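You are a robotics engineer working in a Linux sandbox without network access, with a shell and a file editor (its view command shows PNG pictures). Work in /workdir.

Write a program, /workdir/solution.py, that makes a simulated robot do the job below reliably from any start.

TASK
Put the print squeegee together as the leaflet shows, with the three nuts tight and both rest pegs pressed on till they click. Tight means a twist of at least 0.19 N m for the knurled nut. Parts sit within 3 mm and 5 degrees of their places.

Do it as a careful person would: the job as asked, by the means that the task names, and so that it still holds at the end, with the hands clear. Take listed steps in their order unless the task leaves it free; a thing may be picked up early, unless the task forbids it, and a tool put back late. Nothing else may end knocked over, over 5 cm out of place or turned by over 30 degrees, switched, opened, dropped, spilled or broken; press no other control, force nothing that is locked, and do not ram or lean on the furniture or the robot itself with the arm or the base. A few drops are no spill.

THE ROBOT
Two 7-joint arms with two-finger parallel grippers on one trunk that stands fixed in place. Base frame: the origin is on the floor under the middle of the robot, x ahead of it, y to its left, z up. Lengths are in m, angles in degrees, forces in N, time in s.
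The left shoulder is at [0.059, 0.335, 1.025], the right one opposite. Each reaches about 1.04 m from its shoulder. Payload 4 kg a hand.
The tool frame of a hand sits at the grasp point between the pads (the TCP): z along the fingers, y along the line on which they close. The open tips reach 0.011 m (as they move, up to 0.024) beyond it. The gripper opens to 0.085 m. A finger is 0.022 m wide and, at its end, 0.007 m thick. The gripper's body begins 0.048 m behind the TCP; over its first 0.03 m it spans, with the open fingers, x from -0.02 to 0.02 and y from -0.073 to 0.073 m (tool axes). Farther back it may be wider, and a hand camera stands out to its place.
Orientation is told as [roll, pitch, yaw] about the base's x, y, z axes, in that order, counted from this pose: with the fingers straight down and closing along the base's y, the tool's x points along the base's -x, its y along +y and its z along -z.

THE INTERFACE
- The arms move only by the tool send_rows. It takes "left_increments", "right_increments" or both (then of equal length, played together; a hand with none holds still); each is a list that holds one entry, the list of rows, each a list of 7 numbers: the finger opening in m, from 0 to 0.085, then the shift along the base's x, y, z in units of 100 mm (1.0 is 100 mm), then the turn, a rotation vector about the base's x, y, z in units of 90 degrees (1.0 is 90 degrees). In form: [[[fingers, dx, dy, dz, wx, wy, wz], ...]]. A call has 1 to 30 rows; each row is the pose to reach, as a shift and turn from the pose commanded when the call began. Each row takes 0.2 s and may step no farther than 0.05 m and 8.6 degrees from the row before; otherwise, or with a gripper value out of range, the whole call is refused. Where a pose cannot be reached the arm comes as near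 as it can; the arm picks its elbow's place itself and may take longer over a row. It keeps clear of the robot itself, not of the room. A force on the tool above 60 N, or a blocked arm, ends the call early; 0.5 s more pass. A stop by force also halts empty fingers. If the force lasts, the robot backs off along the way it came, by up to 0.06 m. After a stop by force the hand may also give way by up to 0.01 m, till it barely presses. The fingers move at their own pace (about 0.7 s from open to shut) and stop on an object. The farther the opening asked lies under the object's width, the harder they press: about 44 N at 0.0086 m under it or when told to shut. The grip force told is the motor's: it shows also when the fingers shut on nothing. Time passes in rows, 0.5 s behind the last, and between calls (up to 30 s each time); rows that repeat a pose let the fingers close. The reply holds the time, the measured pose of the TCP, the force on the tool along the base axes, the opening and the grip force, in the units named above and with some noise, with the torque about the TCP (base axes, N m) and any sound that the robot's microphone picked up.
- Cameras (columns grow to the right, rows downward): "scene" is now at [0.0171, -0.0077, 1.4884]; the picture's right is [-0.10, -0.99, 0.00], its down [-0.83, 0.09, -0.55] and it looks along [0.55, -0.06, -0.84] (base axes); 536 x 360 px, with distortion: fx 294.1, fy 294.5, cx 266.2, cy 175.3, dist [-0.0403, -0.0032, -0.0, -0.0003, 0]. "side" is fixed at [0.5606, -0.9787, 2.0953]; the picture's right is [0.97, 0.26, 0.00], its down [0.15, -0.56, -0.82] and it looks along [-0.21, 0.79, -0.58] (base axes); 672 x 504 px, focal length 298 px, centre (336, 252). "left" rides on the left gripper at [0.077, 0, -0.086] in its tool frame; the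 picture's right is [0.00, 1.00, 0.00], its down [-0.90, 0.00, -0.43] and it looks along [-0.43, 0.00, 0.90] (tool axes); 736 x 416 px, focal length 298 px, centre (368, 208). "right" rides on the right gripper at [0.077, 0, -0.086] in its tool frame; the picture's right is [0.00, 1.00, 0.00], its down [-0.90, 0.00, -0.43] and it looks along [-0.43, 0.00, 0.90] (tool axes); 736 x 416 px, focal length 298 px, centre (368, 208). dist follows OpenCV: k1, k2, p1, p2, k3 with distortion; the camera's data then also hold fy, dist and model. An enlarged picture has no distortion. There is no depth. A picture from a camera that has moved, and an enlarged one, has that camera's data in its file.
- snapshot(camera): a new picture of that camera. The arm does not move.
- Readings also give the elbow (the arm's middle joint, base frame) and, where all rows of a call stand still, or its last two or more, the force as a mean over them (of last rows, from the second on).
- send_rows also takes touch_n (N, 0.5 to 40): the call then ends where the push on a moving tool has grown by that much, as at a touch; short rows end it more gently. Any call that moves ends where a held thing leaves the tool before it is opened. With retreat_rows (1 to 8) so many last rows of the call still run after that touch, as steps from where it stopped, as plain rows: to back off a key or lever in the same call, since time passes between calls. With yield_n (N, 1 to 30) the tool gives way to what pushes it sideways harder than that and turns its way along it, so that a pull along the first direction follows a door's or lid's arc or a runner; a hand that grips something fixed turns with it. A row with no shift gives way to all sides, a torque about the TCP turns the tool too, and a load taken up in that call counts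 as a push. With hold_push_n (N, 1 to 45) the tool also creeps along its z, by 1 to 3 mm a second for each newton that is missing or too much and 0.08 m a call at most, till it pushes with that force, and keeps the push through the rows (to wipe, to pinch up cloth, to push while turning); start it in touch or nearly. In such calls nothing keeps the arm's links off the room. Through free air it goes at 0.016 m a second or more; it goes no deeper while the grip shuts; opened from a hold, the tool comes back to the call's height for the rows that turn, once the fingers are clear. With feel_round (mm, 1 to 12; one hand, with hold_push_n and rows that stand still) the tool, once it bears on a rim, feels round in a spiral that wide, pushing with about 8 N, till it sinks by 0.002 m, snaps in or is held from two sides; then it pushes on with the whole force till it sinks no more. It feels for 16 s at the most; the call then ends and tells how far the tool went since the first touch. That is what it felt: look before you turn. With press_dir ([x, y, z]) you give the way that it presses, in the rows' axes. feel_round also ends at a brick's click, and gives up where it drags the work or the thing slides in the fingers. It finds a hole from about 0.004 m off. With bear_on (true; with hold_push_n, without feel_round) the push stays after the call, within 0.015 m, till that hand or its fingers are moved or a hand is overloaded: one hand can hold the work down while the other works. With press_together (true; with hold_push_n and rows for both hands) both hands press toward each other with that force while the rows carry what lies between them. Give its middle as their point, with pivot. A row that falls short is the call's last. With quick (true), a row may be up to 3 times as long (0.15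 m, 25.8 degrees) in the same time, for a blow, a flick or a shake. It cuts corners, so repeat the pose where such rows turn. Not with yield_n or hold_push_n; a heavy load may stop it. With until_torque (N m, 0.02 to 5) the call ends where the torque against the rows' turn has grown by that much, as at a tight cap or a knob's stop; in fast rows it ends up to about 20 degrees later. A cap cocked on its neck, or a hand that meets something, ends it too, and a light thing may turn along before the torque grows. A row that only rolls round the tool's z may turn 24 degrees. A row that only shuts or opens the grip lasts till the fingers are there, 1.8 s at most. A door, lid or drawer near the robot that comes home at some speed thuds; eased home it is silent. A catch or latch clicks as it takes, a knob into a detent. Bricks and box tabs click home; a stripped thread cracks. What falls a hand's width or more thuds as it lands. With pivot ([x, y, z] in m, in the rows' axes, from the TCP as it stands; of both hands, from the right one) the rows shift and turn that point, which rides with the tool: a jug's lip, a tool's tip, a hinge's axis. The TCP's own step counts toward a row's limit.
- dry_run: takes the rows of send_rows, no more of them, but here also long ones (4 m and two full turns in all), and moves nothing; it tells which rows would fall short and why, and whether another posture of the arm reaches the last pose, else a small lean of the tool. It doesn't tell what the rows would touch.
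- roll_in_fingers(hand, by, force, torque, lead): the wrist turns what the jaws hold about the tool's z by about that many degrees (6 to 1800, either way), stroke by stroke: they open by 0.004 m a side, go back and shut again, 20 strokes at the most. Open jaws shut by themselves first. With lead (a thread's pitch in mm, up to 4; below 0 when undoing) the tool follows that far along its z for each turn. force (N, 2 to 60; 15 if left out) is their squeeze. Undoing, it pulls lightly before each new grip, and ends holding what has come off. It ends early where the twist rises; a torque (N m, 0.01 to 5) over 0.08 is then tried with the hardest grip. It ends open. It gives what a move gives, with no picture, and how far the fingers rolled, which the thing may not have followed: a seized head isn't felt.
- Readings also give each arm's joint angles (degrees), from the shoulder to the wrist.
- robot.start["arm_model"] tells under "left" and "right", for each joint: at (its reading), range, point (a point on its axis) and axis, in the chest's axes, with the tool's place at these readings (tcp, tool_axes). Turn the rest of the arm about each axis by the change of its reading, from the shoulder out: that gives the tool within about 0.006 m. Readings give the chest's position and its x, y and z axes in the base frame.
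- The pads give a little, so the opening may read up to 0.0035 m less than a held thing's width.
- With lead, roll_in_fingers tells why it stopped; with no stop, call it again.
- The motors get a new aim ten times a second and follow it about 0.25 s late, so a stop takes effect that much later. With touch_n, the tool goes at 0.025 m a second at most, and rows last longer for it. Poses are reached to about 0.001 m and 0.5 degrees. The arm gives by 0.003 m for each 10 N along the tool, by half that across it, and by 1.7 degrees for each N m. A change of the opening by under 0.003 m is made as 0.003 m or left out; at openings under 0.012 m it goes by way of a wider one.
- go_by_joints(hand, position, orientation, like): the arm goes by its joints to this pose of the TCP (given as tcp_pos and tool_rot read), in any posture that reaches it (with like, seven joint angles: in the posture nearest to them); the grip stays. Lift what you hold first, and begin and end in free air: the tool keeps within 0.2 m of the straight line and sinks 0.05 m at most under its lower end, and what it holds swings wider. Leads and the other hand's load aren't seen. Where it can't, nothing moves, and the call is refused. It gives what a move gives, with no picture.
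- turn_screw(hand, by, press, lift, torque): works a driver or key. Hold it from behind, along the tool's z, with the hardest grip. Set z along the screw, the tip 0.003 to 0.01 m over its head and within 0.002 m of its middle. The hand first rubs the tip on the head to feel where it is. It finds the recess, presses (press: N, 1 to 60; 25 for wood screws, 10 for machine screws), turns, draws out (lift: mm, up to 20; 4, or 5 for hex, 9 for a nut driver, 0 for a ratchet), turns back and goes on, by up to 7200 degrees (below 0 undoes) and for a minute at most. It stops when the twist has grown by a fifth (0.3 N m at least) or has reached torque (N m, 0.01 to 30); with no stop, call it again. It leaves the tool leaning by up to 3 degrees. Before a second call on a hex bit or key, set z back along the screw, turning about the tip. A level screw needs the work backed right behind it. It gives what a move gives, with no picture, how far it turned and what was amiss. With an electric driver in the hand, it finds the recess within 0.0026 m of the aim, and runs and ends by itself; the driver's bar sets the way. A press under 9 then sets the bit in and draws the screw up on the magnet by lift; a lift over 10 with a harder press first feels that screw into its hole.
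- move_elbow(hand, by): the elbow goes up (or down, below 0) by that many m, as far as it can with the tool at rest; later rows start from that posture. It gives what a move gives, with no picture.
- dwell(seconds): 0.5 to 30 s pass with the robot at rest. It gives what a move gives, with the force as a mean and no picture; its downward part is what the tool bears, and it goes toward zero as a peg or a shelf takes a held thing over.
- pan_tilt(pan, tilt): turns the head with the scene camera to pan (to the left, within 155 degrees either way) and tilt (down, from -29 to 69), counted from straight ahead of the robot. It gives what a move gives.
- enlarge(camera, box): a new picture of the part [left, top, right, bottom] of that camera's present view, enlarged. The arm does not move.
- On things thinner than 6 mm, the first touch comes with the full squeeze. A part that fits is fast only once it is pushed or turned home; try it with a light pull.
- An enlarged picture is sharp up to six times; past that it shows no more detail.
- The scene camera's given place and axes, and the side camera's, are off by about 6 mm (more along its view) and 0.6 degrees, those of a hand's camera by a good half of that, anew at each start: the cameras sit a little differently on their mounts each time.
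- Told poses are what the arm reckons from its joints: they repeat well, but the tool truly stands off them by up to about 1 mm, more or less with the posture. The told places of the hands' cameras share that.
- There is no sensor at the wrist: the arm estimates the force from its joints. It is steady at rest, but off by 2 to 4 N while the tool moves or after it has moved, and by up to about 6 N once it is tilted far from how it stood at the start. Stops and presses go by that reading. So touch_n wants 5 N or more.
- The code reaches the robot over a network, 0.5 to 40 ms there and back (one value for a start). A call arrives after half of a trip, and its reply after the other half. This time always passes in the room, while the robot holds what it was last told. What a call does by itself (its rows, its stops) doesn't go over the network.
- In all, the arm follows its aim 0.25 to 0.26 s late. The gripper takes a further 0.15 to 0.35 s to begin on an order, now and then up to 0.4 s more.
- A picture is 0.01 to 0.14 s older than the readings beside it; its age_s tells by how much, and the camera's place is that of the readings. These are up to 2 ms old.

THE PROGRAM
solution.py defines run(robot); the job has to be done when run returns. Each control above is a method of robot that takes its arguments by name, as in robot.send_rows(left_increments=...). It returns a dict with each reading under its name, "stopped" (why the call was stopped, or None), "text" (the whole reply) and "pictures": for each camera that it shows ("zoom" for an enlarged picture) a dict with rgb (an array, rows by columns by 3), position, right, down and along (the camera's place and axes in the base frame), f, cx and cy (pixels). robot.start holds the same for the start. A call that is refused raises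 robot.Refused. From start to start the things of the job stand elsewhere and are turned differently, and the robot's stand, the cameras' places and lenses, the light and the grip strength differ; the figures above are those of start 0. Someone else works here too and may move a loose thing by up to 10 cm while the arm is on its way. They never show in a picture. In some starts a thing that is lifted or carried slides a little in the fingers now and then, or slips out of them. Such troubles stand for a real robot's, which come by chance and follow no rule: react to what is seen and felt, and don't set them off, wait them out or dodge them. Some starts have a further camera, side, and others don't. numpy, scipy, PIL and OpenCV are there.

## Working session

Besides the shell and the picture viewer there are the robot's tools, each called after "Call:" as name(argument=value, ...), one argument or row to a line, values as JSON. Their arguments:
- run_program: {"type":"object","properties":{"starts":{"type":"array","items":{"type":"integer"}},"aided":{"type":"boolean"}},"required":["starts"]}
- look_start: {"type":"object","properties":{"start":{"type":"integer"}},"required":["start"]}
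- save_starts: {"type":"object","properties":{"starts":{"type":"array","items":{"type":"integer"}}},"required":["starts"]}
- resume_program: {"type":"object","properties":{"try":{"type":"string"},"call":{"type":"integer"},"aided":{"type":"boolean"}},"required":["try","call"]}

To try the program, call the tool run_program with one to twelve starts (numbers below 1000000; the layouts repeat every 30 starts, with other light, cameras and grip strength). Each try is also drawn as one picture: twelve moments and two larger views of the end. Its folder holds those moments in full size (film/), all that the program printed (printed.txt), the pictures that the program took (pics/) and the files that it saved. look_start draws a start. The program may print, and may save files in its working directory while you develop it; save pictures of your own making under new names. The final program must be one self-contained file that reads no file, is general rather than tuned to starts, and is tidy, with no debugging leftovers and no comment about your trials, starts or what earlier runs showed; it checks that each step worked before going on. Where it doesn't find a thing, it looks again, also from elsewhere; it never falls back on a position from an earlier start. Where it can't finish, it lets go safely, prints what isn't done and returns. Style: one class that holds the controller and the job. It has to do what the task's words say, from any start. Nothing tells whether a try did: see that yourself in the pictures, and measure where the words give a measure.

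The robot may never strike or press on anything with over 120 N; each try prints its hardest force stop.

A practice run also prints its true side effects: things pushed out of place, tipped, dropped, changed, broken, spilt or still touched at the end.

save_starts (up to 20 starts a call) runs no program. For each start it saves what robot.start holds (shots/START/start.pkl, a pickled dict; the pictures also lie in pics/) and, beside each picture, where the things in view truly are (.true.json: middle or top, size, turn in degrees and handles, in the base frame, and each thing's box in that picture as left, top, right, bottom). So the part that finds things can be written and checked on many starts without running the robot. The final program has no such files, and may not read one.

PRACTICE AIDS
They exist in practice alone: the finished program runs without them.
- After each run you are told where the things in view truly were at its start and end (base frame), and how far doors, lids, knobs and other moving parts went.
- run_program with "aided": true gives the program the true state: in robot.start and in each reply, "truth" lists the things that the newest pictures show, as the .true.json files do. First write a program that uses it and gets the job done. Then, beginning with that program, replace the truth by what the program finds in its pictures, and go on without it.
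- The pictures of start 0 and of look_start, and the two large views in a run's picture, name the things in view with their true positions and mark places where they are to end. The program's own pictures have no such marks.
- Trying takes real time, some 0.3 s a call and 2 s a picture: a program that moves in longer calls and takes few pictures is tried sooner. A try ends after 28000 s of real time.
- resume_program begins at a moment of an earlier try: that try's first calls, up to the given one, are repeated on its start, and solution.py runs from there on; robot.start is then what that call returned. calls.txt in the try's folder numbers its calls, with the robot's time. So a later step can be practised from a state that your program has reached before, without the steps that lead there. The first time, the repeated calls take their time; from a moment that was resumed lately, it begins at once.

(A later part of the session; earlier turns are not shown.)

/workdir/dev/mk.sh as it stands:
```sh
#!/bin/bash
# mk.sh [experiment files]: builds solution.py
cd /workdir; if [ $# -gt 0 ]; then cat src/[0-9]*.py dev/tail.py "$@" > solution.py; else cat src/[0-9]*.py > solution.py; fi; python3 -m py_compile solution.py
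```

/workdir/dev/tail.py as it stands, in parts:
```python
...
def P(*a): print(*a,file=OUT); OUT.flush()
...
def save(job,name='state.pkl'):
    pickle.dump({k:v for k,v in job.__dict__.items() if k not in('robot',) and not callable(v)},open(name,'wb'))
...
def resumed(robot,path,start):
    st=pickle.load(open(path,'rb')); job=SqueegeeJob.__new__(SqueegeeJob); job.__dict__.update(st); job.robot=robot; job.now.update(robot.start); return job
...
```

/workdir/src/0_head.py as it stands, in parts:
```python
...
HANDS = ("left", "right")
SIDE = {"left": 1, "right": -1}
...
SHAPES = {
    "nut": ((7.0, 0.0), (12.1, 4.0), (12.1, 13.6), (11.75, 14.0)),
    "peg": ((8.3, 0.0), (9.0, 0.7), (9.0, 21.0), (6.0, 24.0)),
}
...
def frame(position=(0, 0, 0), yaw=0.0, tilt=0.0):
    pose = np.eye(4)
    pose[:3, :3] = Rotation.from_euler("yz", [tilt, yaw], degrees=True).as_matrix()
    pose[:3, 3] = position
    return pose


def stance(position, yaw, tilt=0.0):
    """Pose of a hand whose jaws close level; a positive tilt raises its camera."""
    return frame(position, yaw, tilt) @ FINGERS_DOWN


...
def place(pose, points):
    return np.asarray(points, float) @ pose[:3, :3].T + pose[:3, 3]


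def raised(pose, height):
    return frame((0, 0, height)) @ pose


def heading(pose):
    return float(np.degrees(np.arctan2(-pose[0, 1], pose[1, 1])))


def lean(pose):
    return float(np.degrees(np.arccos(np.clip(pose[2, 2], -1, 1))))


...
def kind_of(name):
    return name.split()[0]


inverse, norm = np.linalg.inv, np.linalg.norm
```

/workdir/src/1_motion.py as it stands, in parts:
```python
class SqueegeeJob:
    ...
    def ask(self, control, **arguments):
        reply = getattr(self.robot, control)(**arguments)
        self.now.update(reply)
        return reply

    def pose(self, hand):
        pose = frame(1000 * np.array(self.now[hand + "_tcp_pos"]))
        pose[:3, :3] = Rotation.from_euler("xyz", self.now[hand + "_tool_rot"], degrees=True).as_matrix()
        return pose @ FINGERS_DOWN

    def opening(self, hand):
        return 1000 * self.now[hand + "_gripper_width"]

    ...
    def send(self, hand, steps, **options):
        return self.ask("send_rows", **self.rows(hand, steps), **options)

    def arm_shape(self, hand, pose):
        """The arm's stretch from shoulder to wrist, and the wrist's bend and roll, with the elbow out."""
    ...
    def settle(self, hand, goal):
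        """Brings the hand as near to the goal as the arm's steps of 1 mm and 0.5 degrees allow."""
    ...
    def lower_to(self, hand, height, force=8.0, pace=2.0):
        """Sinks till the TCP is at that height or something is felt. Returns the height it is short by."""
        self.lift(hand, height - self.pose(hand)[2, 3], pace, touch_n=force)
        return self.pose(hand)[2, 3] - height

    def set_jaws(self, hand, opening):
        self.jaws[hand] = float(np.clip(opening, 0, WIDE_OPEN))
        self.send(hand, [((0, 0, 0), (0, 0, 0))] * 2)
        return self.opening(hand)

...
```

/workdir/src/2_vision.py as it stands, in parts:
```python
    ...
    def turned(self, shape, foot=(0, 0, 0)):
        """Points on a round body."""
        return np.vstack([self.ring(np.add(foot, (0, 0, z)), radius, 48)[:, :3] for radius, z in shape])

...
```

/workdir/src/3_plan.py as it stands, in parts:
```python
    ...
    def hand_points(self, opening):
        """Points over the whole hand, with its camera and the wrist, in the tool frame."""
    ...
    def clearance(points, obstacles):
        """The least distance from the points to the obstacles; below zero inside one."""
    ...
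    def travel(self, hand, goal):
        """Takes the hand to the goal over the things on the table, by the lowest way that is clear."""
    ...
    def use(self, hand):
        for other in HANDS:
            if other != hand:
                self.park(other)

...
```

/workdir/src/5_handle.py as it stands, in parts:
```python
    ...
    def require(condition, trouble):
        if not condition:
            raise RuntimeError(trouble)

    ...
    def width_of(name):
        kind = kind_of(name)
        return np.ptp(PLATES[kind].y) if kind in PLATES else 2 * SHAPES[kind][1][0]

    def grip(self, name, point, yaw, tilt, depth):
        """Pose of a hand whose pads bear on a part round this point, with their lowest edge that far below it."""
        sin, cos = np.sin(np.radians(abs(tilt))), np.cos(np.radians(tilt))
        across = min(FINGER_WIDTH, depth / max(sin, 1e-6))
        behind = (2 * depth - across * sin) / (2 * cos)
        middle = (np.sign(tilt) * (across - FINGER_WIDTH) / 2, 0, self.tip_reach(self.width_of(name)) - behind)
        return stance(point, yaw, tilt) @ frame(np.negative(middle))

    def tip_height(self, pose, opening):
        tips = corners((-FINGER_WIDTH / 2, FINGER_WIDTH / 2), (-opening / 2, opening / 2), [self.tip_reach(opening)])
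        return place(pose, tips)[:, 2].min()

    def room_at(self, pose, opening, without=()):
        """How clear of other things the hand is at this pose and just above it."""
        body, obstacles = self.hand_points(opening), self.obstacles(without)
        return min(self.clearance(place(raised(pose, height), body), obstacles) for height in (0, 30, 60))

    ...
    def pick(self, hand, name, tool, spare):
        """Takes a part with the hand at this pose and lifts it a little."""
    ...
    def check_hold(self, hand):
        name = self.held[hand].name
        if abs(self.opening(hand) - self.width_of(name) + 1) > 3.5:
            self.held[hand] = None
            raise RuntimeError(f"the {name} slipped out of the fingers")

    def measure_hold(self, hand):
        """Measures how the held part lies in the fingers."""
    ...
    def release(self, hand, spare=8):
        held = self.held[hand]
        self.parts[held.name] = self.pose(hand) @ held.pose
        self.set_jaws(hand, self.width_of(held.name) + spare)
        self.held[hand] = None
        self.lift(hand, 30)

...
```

```bash
cd /workdir && cat > dev/e8.py <<'EOF'
def run(robot):
    job=resumed(robot,'/workdir/runs/012_start0/state.pkl',0); h='right'
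    def st(tag,r):
        P(tag,'t %.1f'%r['t'],r['stopped'],'nut',place(inverse(job.parts['handle'])@job.pose(h),job.held[h].pose[:3,3]),'yaw %.1f'%heading(job.pose(h)),'F',r[h+'_ft_force'],'T',r[h+'_torque'],'w %.1f'%job.opening(h),'j7',r['right_joint angles'][6],{k:v for k,v in r.items() if k not in('truth','pictures','text','t','stopped') and not k.startswith(('left','right','chest','head'))})
    def tr(): P([(t['name'][:10],t['centre'],t['yaw']) for t in job.ask('snapshot',camera=h)['truth'] if t['name'] in('knurled nut','squeegee handle') and t['centre'][2]>0.755])
    def turn(by,pace,**o):
        n=int(np.ceil(abs(by)/pace)); return job.send(h,[((0,0,0),(0,0,-by*min(i/n,1))) for i in range(1,min(n+2,31))],**o)
    try:
        st('start',job.now)
        st('first',turn(190,12,hold_push_n=10,until_torque=0.3)); 
        for k in range(9):
            job.set_jaws(h,33); r=turn(-(np.clip(160-job.arm_shape(h,job.pose(h))[2]*0,0,0)+((20-heading(job.pose(h)))%360)),23); st(' back',r); job.set_jaws(h,0)
            if k<4: r=turn(280,20,hold_push_n=15,until_torque=0.3); st('fast',r)
            else:
                r=turn(140,5,hold_push_n=25,until_torque=0.2); st('slow',r)
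                if not r['stopped']: r=turn(140,5,hold_push_n=25,until_torque=0.2); st('slow',r)
            if k in(0,3): tr()
            if r['stopped']: break
        tr(); save(job)
        for k in range(10): st('step',turn(3,1,hold_push_n=25)); 
        tr()
    except Exception: P(traceback.format_exc())
EOF
dev/mk.sh dev/e8.py
```

```text
(no output)
```

Call:
resume_program(
  try="012_start0",
  call=104,
  aided=true,
)

```text
start 0: the program ran to its end; ended at 217 s after 26 calls; force stops 0; side effects: sq handle is still touched; sq clamp is still touched; sq nut0 is still touched; picture: runs/014_start0/film.png
truly, at the start (base frame, m): squeegee handle middle [0.66, -0.077, 0.757], turned -44.0 degrees; squeegee rubber middle [0.524, -0.142, 0.756], turned -43.0 degrees; clamp bar middle [0.668, 0.048, 0.755], turned -38.0 degrees; knurled nut middle [0.646, -0.25, 0.747], turned 61.0 degrees; knurled nut middle [0.643, -0.168, 0.747], turned 134.0 degrees; knurled nut middle [0.815, -0.095, 0.747], turned 164.0 degrees; rest peg middle [0.442, 0.127, 0.749], turned 90.0 degrees; rest peg middle [0.544, 0.028, 0.749], turned -83.0 degrees; batten rest middle [0.524, -0.142, 0.746], turned -43.0 degrees; batten rest middle [0.668, 0.048, 0.746], turned -38.0 degrees
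truly, at the end (base frame, m): squeegee handle middle [0.677, -0.07, 0.757], turned -53.0 degrees; squeegee rubber middle [0.652, -0.089, 0.752], turned -53.0 degrees; clamp bar middle [0.661, -0.082, 0.76], turned -53.0 degrees; knurled nut middle [0.714, -0.155, 0.774], turned -73.0 degrees; knurled nut middle [0.643, -0.168, 0.747], turned 134.0 degrees; knurled nut middle [0.815, -0.095, 0.747], turned 164.0 degrees; rest peg middle [0.442, 0.127, 0.749], turned 90.0 degrees; rest peg middle [0.544, 0.028, 0.749], turned -83.0 degrees; motor plug middle [0.812, -0.3, 0.746], turned 45.0 degrees; batten rest middle [0.524, -0.142, 0.746], turned -44.0 degrees; motor plug middle [0.768, -0.344, 0.746], turned 45.0 degrees; batten rest middle [0.668, 0.048, 0.746], turned -38.0 degrees; motor plug middle [0.816, -0.348, 0.746], turned 45.0 degrees; motor plug middle [0.724, -0.388, 0.746], turned 45.0 degrees; motor plug middle [0.772, -0.391, 0.746], turned 45.0 degrees; leaflet middle [0.87, 0.132, 0.873], turned -31.0 degrees
```

```bash
cd /workdir && cat runs/014_*/out.txt | cut -c1-330
```

```text
start t 146.2 stopped in row 9 (right hand): the force on the tool changed by as much as was asked; the commanded pose now lies on the row's line, as far along as the tool got nut [90.28 -0.4  30.12] yaw -59.9 F [-0.1, -1.4, 3.2] T [0.29, -0.07, -0.06] w 24.8 j7 99.5 {'arm_model': {'left': {'at': [-15.76, 24.16, -43.18, 82.41, 1
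first t 151.9 None nut [89.61 -0.62 29.22] yaw 110.2 F [-2.7, 0.1, 9.4] T [-0.14, -0.14, -0.01] w 24.8 j7 -75.5 {}
 back t 158.4 None nut [89.71 -0.74 23.12] yaw 19.9 F [-1.2, -0.8, 1.1] T [0.09, -0.12, -0.13] w 33.7 j7 160.3 {}
fast t 171.1 None nut [90.53 -0.72 22.12] yaw 99.8 F [-4.9, -1.2, 14.3] T [-0.21, 0.06, 0.03] w 24.8 j7 -104.6 {}
[('squeegee h', [0.661, -0.077, 0.757], -44.0), ('knurled nu', [0.711, -0.155, 0.775], -47.0)]
 back t 178.3 None nut [91.17  2.94 20.33] yaw 19.7 F [1.7, 0.1, 11.7] T [0.17, -0.11, -0.09] w 33.7 j7 158.8 {}
fast t 190.7 None nut [91.37  3.1  21.32] yaw 100.1 F [0.9, 1.5, 17.3] T [0.01, 0.0, 0.03] w 24.5 j7 -108.2 {}
 back t 198.0 None nut [90.26  3.73 20.63] yaw 19.7 F [2.8, 2.1, 14.7] T [0.09, 0.15, -0.23] w 33.1 j7 158.8 {}
fast t 203.5 stopped in row 5 (right hand): the torque grew by the amount asked; the commanded pose is now the measured one nut [92.73  2.56 21.23] yaw -55.6 F [-0.7, 0.7, 0.5] T [0.03, -0.13, -0.2] w 24.5 j7 85.6 {'stopped in row 5 (right hand)': 'the torque grew by the amount asked; the commanded pose is now the measured one'}
[('squeegee h', [0.677, -0.07, 0.757], -53.0), ('knurled nu', [0.714, -0.155, 0.774], -44.0)]
step t 204.9 None nut [92.78  2.59 21.23] yaw -58.2 F [-9.6, -2.5, 22.4] T [-0.07, 0.04, -0.09] w 24.5 j7 83.1 {}
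step t 206.2 None nut [92.88  2.59 21.23] yaw -61.4 F [-7.1, -2.8, 22.6] T [0.14, 0.35, -0.11] w 24.5 j7 79.9 {}
step t 207.5 None nut [92.93  2.6  21.23] yaw -64.1 F [-6.4, -3.5, 25.2] T [-0.01, 0.52, 0.11] w 24.5 j7 77.4 {}
step t 208.8 None nut [92.96  2.57 21.23] yaw -66.9 F [-6.8, -2.9, 25.1] T [-0.03, 0.34, 0.16] w 24.5 j7 74.7 {}
step t 210.2 None nut [92.96  2.56 21.23] yaw -70.0 F [-6.9, -5.1, 22.9] T [0.32, 0.4, 0.19] w 24.5 j7 71.7 {}
step t 211.5 None nut [92.99  2.53 21.23] yaw -72.7 F [-9.7, -4.9, 25.1] T [0.32, 0.11, 0.2] w 24.5 j7 69.1 {}
step t 212.8 None nut [93.17  2.49 21.23] yaw -76.1 F [-9.0, -4.9, 25.2] T [0.36, 0.23, 0.15] w 24.5 j7 65.8 {}
step t 214.1 None nut [93.17  2.5  21.23] yaw -78.8 F [-10.5, -3.9, 26.0] T [0.32, 0.05, 0.23] w 24.5 j7 63.1 {}
step t 215.4 None nut [93.16  2.49 21.23] yaw -81.8 F [-10.9, -4.8, 24.2] T [0.33, 0.0, 0.19] w 24.5 j7 60.3 {}
step t 216.8 None nut [93.26  2.66 21.23] yaw -84.9 F [-8.8, -4.5, 26.2] T [0.14, 0.32, 0.21] w 24.5 j7 57.3 {}
[('squeegee h', [0.677, -0.07, 0.757], -53.0), ('knurled nu', [0.714, -0.155, 0.774], -73.0)]
```

```bash
cd /workdir && cat > dev/e8.py <<'EOF'
def run(robot):
    job=resumed(robot,'/workdir/runs/012_start0/state.pkl',0); h='right'
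    def st(tag,r):
        P(tag,'t %.1f'%r['t'],(r['stopped'] or '')[:50],place(inverse(job.parts['handle'])@job.pose(h),job.held[h].pose[:3,3]),'yaw %.1f'%heading(job.pose(h)),'F',r[h+'_ft_force'],'T',r[h+'_torque'][2],{k:v for k,v in r.items() if k not in('truth','pictures','text','t','stopped') and not k.startswith(('left','right','chest','head','stopped'))})
    def tr(): P([(t['name'][:10],t['centre'],t['yaw']) for t in job.ask('snapshot',camera=h)['truth'] if t['name'] in('knurled nut','squeegee handle') and t['centre'][2]>0.755])
    def turn(by,pace,**o):
        n=int(np.ceil(abs(by)/pace)); return job.send(h,[((0,0,0),(0,0,-by*min(i/n,1))) for i in range(1,min(n+2,31))],**o)
    try:
        job.set_jaws(h,0); st('grip',job.ask('dwell',seconds=0.5))
        st('press',job.send(h,[((0,0,0),(0,0,0))]*5,hold_push_n=25))
        for k in range(24):
            st('step',turn(10,4,hold_push_n=25))
            if k%4==3: tr()
    except Exception: P(traceback.format_exc())
EOF
dev/mk.sh dev/e8.py
```

```text
(no output)
```

Call:
resume_program(
  try="013_start0",
  call=109,
  aided=true,
)

```text
start 0: the program ran to its end; ended at 313 s after 33 calls; force stops 0; side effects: sq clamp is still touched; sq nut0 is still touched; picture: runs/015_start0/film.png
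truly, at the start (base frame, m): squeegee handle middle [0.66, -0.077, 0.757], turned -44.0 degrees; squeegee rubber middle [0.524, -0.142, 0.756], turned -43.0 degrees; clamp bar middle [0.668, 0.048, 0.755], turned -38.0 degrees; knurled nut middle [0.646, -0.25, 0.747], turned 61.0 degrees; knurled nut middle [0.643, -0.168, 0.747], turned 134.0 degrees; knurled nut middle [0.815, -0.095, 0.747], turned 164.0 degrees; rest peg middle [0.442, 0.127, 0.749], turned 90.0 degrees; rest peg middle [0.544, 0.028, 0.749], turned -83.0 degrees; batten rest middle [0.524, -0.142, 0.746], turned -43.0 degrees; batten rest middle [0.668, 0.048, 0.746], turned -38.0 degrees
truly, at the end (base frame, m): squeegee handle middle [0.657, -0.076, 0.757], turned -45.0 degrees; squeegee rubber middle [0.635, -0.099, 0.752], turned -45.0 degrees; clamp bar middle [0.642, -0.091, 0.76], turned -45.0 degrees; knurled nut middle [0.706, -0.154, 0.771], turned -54.0 degrees; knurled nut middle [0.639, -0.169, 0.747], turned 143.0 degrees; knurled nut middle [0.815, -0.095, 0.747], turned 164.0 degrees; rest peg middle [0.442, 0.127, 0.749], turned 90.0 degrees; rest peg middle [0.544, 0.028, 0.749], turned -83.0 degrees; motor plug middle [0.812, -0.3, 0.746], turned 45.0 degrees; batten rest middle [0.524, -0.142, 0.746], turned -44.0 degrees; motor plug middle [0.768, -0.344, 0.746], turned 45.0 degrees; batten rest middle [0.668, 0.048, 0.746], turned -38.0 degrees; motor plug middle [0.816, -0.348, 0.746], turned 45.0 degrees; motor plug middle [0.724, -0.388, 0.746], turned 45.0 degrees; motor plug middle [0.772, -0.391, 0.746], turned 45.0 degrees; leaflet middle [0.87, 0.132, 0.873], turned -31.0 degrees
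```

```bash
cd /workdir && cat runs/015_*/out.txt | cut -c1-230
```

```text
grip t 292.4  [88.18 -2.48 25.82] yaw 19.5 F [-0.4, -2.2, 1.2] T -0.02 {}
press t 293.9  [88.6  -1.9  25.73] yaw 19.5 F [-9.5, -4.5, 23.9] T -0.03 {}
step t 295.2  [89.31 -0.76 22.73] yaw 10.0 F [-4.1, -2.3, 21.7] T -0.04 {}
step t 296.6  [89.74 -0.77 22.23] yaw -0.4 F [-6.8, -3.3, 24.3] T -0.02 {}
step t 297.8  [88.07 -0.99 21.33] yaw -8.7 F [-1.2, 0.3, 21.2] T -0.06 {}
step t 298.5  [88.07 -0.99 21.33] yaw -8.7 F [-0.7, 0.5, 20.6] T 0.01 {}
[('squeegee h', [0.657, -0.076, 0.757], -45.0), ('knurled nu', [0.706, -0.154, 0.771], -54.0)]
step t 299.2  [88.07 -0.99 21.33] yaw -8.7 F [-0.7, 0.4, 20.6] T 0.03 {}
step t 300.0  [88.07 -0.99 21.33] yaw -8.7 F [-0.9, 0.4, 20.6] T 0.02 {}
step t 300.7  [88.14 -0.92 21.33] yaw -8.7 F [-0.8, 0.5, 20.5] T 0.01 {}
step t 301.4  [88.11 -0.96 21.33] yaw -8.7 F [-1.1, -0.2, 20.6] T 0.04 {}
[('squeegee h', [0.657, -0.076, 0.757], -45.0), ('knurled nu', [0.706, -0.154, 0.771], -54.0)]
step t 302.2  [88.11 -0.96 21.33] yaw -8.7 F [-1.1, -0.3, 20.4] T 0.05 {}
step t 302.9  [88.11 -0.96 21.33] yaw -8.7 F [-1.1, -0.3, 20.4] T 0.07 {}
step t 303.6  [88.1  -0.96 21.33] yaw -8.6 F [-1.1, -0.3, 20.3] T 0.05 {}
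step t 304.3  [88.18 -0.89 21.33] yaw -8.6 F [-1.2, -0.4, 20.4] T 0.05 {}
[('squeegee h', [0.657, -0.076, 0.757], -45.0), ('knurled nu', [0.706, -0.154, 0.771], -54.0)]
step t 305.1  [88.18 -0.89 21.33] yaw -8.6 F [-1.1, -0.4, 20.4] T 0.08 {}
step t 305.8  [88.18 -0.89 21.33] yaw -8.6 F [-1.1, -0.3, 20.3] T 0.07 {}
step t 306.5  [88.18 -0.89 21.33] yaw -8.6 F [-1.2, -0.3, 20.4] T 0.05 {}
step t 307.2  [88.21 -0.86 21.33] yaw -8.6 F [-1.2, -0.3, 20.4] T 0.05 {}
[('squeegee h', [0.657, -0.076, 0.757], -45.0), ('knurled nu', [0.706, -0.154, 0.771], -54.0)]
step t 308.0  [88.21 -0.86 21.33] yaw -8.6 F [-1.1, -0.3, 20.4] T 0.08 {}
step t 308.7  [88.21 -0.86 21.33] yaw -8.6 F [-1.1, -0.4, 20.3] T 0.06 {}
step t 309.4  [88.14 -0.79 21.33] yaw -8.6 F [-1.1, -0.2, 20.3] T 0.08 {}
step t 310.1  [88.14 -0.79 21.33] yaw -8.6 F [-1.2, -0.3, 20.4] T 0.06 {}
[('squeegee h', [0.657, -0.076, 0.757], -45.0), ('knurled nu', [0.706, -0.154, 0.771], -54.0)]
step t 310.9  [88.14 -0.79 21.33] yaw -8.6 F [-1.2, -0.4, 20.4] T 0.08 {}
step t 311.6  [88.14 -0.79 21.33] yaw -8.6 F [-1.1, -0.3, 20.3] T 0.08 {}
step t 312.3  [88.14 -0.79 21.33] yaw -8.6 F [-1.1, -0.3, 20.3] T 0.07 {}
step t 313.1  [88.14 -0.79 21.33] yaw -8.6 F [-1.1, -0.2, 20.2] T 0.07 {}
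[('squeegee h', [0.657, -0.076, 0.757], -45.0), ('knurled nu', [0.706, -0.154, 0.771], -54.0)]
```

```bash
cd /workdir && cat > dev/e8.py <<'EOF'
def run(robot):
    job=resumed(robot,'/workdir/runs/012_start0/state.pkl',0); h='right'
    def st(tag,r):
        P(tag,'t %.1f'%r['t'],(r['stopped'] or '')[:50],place(inverse(job.parts['handle'])@job.pose(h),job.held[h].pose[:3,3]),'yaw %.1f'%heading(job.pose(h)),'F',r[h+'_ft_force'],'T',r[h+'_torque'][2],r[h+'_finger_force'],r[h+'_gripper_width'],r['right_joint angles'],{k:v for k,v in r.items() if k not in('truth','pictures','text','t','stopped') and not k.startswith(('left','right','chest','head','stopped'))})
    def tr(): P([(t['name'][:10],t['centre'],t['yaw']) for t in job.ask('snapshot',camera=h)['truth'] if t['name'] in('knurled nut','squeegee handle') and t['centre'][0]<0.8])
    def turn(by,pace,**o):
        n=int(np.ceil(abs(by)/pace)); return job.send(h,[((0,0,0),(0,0,-by*min(i/n,1))) for i in range(1,min(n+2,31))],**o)
    try:
        tr();job.set_jaws(h,0); st('grip',job.ask('dwell',seconds=0.5))
        st('press',job.send(h,[((0,0,0),(0,0,0))]*5,hold_push_n=25));tr()
        for k in range(5):
            r=turn(10,4,hold_push_n=25); st('step',r); tr()
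        P(r['text'])
    except Exception: P(traceback.format_exc())
EOF
dev/mk.sh dev/e8.py
```

```text
(no output)
```

Call:
resume_program(
  try="013_start0",
  call=109,
  aided=true,
)

```text
start 0: the program ran to its end; ended at 299 s after 15 calls; force stops 0; side effects: sq clamp is still touched; sq nut0 is still touched; picture: runs/016_start0/film.png
truly, at the start (base frame, m): squeegee handle middle [0.66, -0.077, 0.757], turned -44.0 degrees; squeegee rubber middle [0.524, -0.142, 0.756], turned -43.0 degrees; clamp bar middle [0.668, 0.048, 0.755], turned -38.0 degrees; knurled nut middle [0.646, -0.25, 0.747], turned 61.0 degrees; knurled nut middle [0.643, -0.168, 0.747], turned 134.0 degrees; knurled nut middle [0.815, -0.095, 0.747], turned 164.0 degrees; rest peg middle [0.442, 0.127, 0.749], turned 90.0 degrees; rest peg middle [0.544, 0.028, 0.749], turned -83.0 degrees; batten rest middle [0.524, -0.142, 0.746], turned -43.0 degrees; batten rest middle [0.668, 0.048, 0.746], turned -38.0 degrees
truly, at the end (base frame, m): squeegee handle middle [0.657, -0.076, 0.757], turned -45.0 degrees; squeegee rubber middle [0.634, -0.099, 0.752], turned -45.0 degrees; clamp bar middle [0.641, -0.091, 0.76], turned -45.0 degrees; knurled nut middle [0.706, -0.155, 0.771], turned -54.0 degrees; knurled nut middle [0.64, -0.169, 0.747], turned 138.0 degrees; knurled nut middle [0.815, -0.095, 0.747], turned 164.0 degrees; rest peg middle [0.442, 0.127, 0.749], turned 90.0 degrees; rest peg middle [0.544, 0.028, 0.749], turned -83.0 degrees; motor plug middle [0.812, -0.3, 0.746], turned 45.0 degrees; batten rest middle [0.524, -0.142, 0.746], turned -44.0 degrees; motor plug middle [0.768, -0.344, 0.746], turned 45.0 degrees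; batten rest middle [0.668, 0.048, 0.746], turned -38.0 degrees; motor plug middle [0.816, -0.348, 0.746], turned 45.0 degrees; motor plug middle [0.724, -0.388, 0.746], turned 45.0 degrees; motor plug middle [0.772, -0.391, 0.746], turned 45.0 degrees; leaflet middle [0.87, 0.132, 0.873], turned -31.0 degrees
```

```bash
cd /workdir && cat runs/016_*/out.txt | grep -v "^left\|^chest" | cut -c1-260
```

```text
[('squeegee h', [0.658, -0.077, 0.757], -45.0), ('knurled nu', [0.707, -0.156, 0.771], -36.0), ('knurled nu', [0.643, -0.168, 0.747], 134.0)]
grip t 292.4  [88.18 -2.48 25.82] yaw 19.5 F [-0.5, -3.0, 1.6] T 0.0 43.6 0.0248 [25.4, 64.9, 30.7, 48.7, -29.2, 72.1, -162.2] {}
press t 294.0  [88.46 -1.76 25.63] yaw 19.5 F [-10.1, -4.9, 24.6] T -0.02 44.1 0.0248 [25.5, 64.8, 30.7, 49.1, -29.3, 71.4, -162.1] {}
[('squeegee h', [0.659, -0.077, 0.757], -45.0), ('knurled nu', [0.708, -0.156, 0.771], -35.0), ('knurled nu', [0.643, -0.168, 0.747], 134.0)]
step t 295.3  [89.21 -0.51 22.83] yaw 9.7 F [-6.2, -3.9, 21.9] T -0.06 44.0 0.0239 [25.9, 65.4, 32.3, 48.7, -31.0, 71.8, -171.2] {}
[('squeegee h', [0.659, -0.077, 0.757], -45.0), ('knurled nu', [0.708, -0.156, 0.771], -37.0), ('knurled nu', [0.643, -0.168, 0.747], 134.0)]
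step t 296.7  [89.67 -0.49 22.33] yaw -0.3 F [-6.5, -2.5, 23.5] T -0.03 43.7 0.0239 [29.6, 67.7, 44.5, 49.1, -42.4, 74.9, -176.7] {}
[('squeegee h', [0.659, -0.077, 0.757], -45.0), ('knurled nu', [0.708, -0.156, 0.771], -46.0), ('knurled nu', [0.643, -0.168, 0.747], 134.0)]
step t 297.9  [87.62 -1.9  21.32] yaw -8.5 F [-5.8, -3.3, 20.6] T 0.0 43.9 0.0239 [36.5, 77.6, 77.8, 49.8, -72.8, 88.5, -176.7] {}
[('squeegee h', [0.657, -0.076, 0.757], -45.0), ('knurled nu', [0.706, -0.155, 0.771], -54.0), ('knurled nu', [0.64, -0.169, 0.747], 138.0)]
step t 298.7  [87.62 -1.9  21.32] yaw -8.5 F [-5.3, -2.3, 20.9] T 0.01 43.8 0.0239 [36.5, 77.6, 77.8, 49.9, -72.8, 88.5, -176.7] {}
[('squeegee h', [0.657, -0.076, 0.757], -45.0), ('knurled nu', [0.706, -0.155, 0.771], -54.0), ('knurled nu', [0.64, -0.169, 0.747], 138.0)]
step t 299.4  [87.63 -1.97 21.43] yaw -8.6 F [-5.0, -1.7, 20.8] T -0.02 44.0 0.0239 [37.4, 81.9, 89.3, 50.1, -83.6, 94.2, -175.7] {}
[('squeegee h', [0.657, -0.076, 0.757], -45.0), ('knurled nu', [0.706, -0.155, 0.771], -54.0), ('knurled nu', [0.64, -0.169, 0.747], 138.0)]
t: 299.4
right_tcp_pos: [0.7071, -0.1547, 0.788]
right_tool_rot: [0.2, -0.5, -8.6]
right_ft_force: [-5.0, -1.7, 20.8]
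right_torque: [0.22, 0.22, -0.02]
right_gripper_width: 0.0239
right_finger_force: 44.0
right_joint angles: [37.4, 81.9, 89.3, 50.1, -83.6, 94.2, -175.7]
right_elbow: [0.3989, -0.0861, 1.0782]
right hand out of reach, approached as far as the arm can: row 1 (row 1: joint 7 at its end (1 is at the shoulder); short by 0.0 m and 3.0 degrees)
right joints allow a turn about the tool's z of: [0.0, -350.0]
head pan, tilt: [-3.0, 50.1]
```

```bash
cd /workdir && cat > src/6_round.py <<'EOF'
    # ---------------------------------------------------------------- readying the nuts and pegs

    def on_table(self, name, pose, spot):
        """The pose shifted so that the part rests on the table with its middle over the spot."""
        body = place(pose, self.turned(SHAPES[kind_of(name)]))
        return frame((*(spot[:2] - self.middle(name, pose)[:2]), self.table - body[:, 2].min())) @ pose

    @staticmethod
    def middle(name, pose):
        return place(pose, (0, 0, SHAPES[kind_of(name)][-1][1] / 2))

    def grips(self, name, pose, tilts):
        """Poses of a hand on a nut or peg, each with its tilt."""
        kind, axis = kind_of(name), pose[:3, 2]
        if abs(axis[2]) < 0.7:
            yaws = np.degrees(np.arctan2(axis[1], axis[0])) + np.array([0, 180])
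            point, depth = place(pose, (0, 0, LYING_GRIP[kind])), self.width_of(name) / 2 - 1.8
        else:
            yaws = range(-180, 180, 15)
            point = self.middle(name, pose) + (0, 0, SHAPES[kind][-1][1] / 2)
            depth = STANDING_GRIP[kind]
        return [(self.grip(name, point, yaw, tilt, depth + (abs(axis[2]) > 0.7) * min(abs(tilt) / 15, 1.5)), tilt)
                for yaw in yaws for tilt in tilts]

    def effort(self, hand, pose):
        """Zero where the arm is at ease at and above this pose; infinite where it can't be there."""
        strain = max(self.strain(hand, raised(pose, height)) for height in (0, 60))
        return max(strain + 25, 0) if strain < 5 else np.inf

    def is_clear(self, name, tool):
        opening = self.width_of(name) + ROUND_SPARE
        low = place(tool, self.hand_points(opening))[:, 2].min() - self.table
        return low > -1 and self.room_at(tool, opening, (name,)) > 1.5

    def upright_grip(self, hand, name):
        """The hand's best pose straight above a part that stands upright, or None."""
        if lean(self.parts[name]) > 20:
            return None
        opening = self.width_of(name) + ROUND_SPARE
        options = [(self.effort(hand, tool) + abs(self.arm_shape(hand, tool)[2]) / 20, tool)
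                   for tool, _ in self.grips(name, self.parts[name], (0,))]
        options = [(cost - 3 * min(self.room_at(tool, opening, (name,)), 10), tool)
                   for cost, tool in options if cost < np.inf and self.is_clear(name, tool)]
        return min(options, key=lambda option: option[0])[1] if options else None

    def free_spots(self, name):
        """Bare places on the table that both hands reach, the roomiest first."""
        obstacles = self.obstacles((name,))
        rated = [(min(self.clearance(spot[None], obstacles), room, 75)
                  - sum(self.effort(hand, stance(spot + (0, 0, 30), 90 * SIDE[hand])) for hand in HANDS), spot)
                 for spot, room in self.bare]
        spots = []
        for rating, spot in sorted(rated, key=lambda pair: -pair[0]):
            if rating > -np.inf and self.clearance(spot[None], obstacles) > 35 and len(spots) < 6:
                if all(norm(spot - other) > 40 for other in spots):
                    spots.append(spot)
        return spots

    def ways_to_take(self, name, pose, turning):
        """Clear ways of taking a part, to carry it as it is or to turn it by a right angle toward upright."""
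        ways = []
        for tool, tilt in self.grips(name, pose, (STEEP, STEEP - 90) if turning else (0, -12, 12, -24, 24, -33, 36)):
            after = tilt - 90 * np.sign(tilt) if turning else tilt
            carried = stance((0, 0, 0), 0, after) @ inverse(tool) @ pose
            if not turning or lean(carried) < lean(pose) - 45:
                ways += [(self.effort(hand, tool) + abs(tilt) / 2, hand, tool, carried) for hand in HANDS]
        for cost, hand, tool, carried in sorted(ways, key=lambda way: way[0]):
            low = self.tip_height(self.on_table(name, carried, pose[:3, 3]) @ inverse(pose) @ tool, self.width_of(name))
            if cost < np.inf and low > self.table + 1 and self.is_clear(name, tool):
                yield hand, tool, carried

    def place_for(self, hand, name, hold, carried):
        """Where the hand, with this hold on a part, can set it down so that it is upright or can be turned."""
        options = []
        for (rank, spot), yaw in itertools.product(enumerate(self.free_spots(name)), range(0, 360, 20)):
            target = self.on_table(name, frame(yaw=yaw) @ carried, spot)
            tool = target @ inverse(hold)
            swing = self.arm_shape(hand, tool)[2] - self.arm_shape(hand, self.parts[name] @ inverse(hold))[2]
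            options.append((self.effort(hand, tool) + 6 * rank + abs(swing) / 15, target, tool))
        for cost, target, tool in sorted(options, key=lambda option: option[0]):
            if cost < np.inf and self.is_clear(name, tool):
                if lean(target) < 20 or any(self.ways_to_take(name, target, True)):
                    return target
        return None

    def plan_shift(self, name):
        pose = self.parts[name]
        for turning in (True, False) if lean(pose) > 20 else (False,):
            for hand, tool, carried in itertools.islice(self.ways_to_take(name, pose, turning), 5):
                target = self.place_for(hand, name, inverse(tool) @ pose, carried)
                if target is not None:
                    return hand, tool, target
        raise RuntimeError(f"no hand can take the {name} where it lies")

    def shift(self, name):
        """Takes a nut or peg to a free spot, and turns it toward upright on the way if it can."""
        hand, tool, target = self.plan_shift(name)
        self.note("shift", name, hand, lean(self.parts[name]), lean(target), target[:3, 3])
        self.use(hand)
        before = self.parts[name]
        self.inspect_round(hand, name)
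        if norm(self.parts[name][:3, 2] - before[:3, 2]) > 0.2:
            return
        tool = self.follow_part(name, before, tool)
        hold = inverse(tool) @ self.parts[name]
        self.pick(hand, name, tool, ROUND_SPARE)
        self.travel(hand, raised(target @ inverse(hold), 20))
        self.measure_hold(hand)
        self.set_down(hand, target)

    def set_down(self, hand, target):
        held = self.held[hand]
        tool = target @ inverse(held.pose)
        self.settle(hand, raised(tool, 10))
        short = self.lower_to(hand, tool[2, 3] - 1.5, 6, 1.5)
        self.note("set down", short)
        self.check_hold(hand)
        self.require(short < 5, f"the {held.name} met something over the table")
        self.release(hand)

    def take_upright(self, hand, kind):
        """Gets a nut or peg into the hand, upright and on the hand's axis."""
        names = [name for name in self.parts if kind_of(name) == kind]
        self.require(names, f"no {kind} is in sight")
        name = min(names, key=lambda name: norm(self.parts[name][:3, 3] - self.shoulder[hand]))
        for _ in range(7):
            if self.upright_grip(hand, name) is None:
                self.shift(name)
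                continue
            self.use(hand)
            self.inspect_round(hand, name)
            tool = self.upright_grip(hand, name)
            if tool is not None:
                self.pick(hand, name, tool, ROUND_SPARE)
                return name
        raise RuntimeError(f"the {name} does not come upright")

EOF
echo
```

```text
(no output)
```

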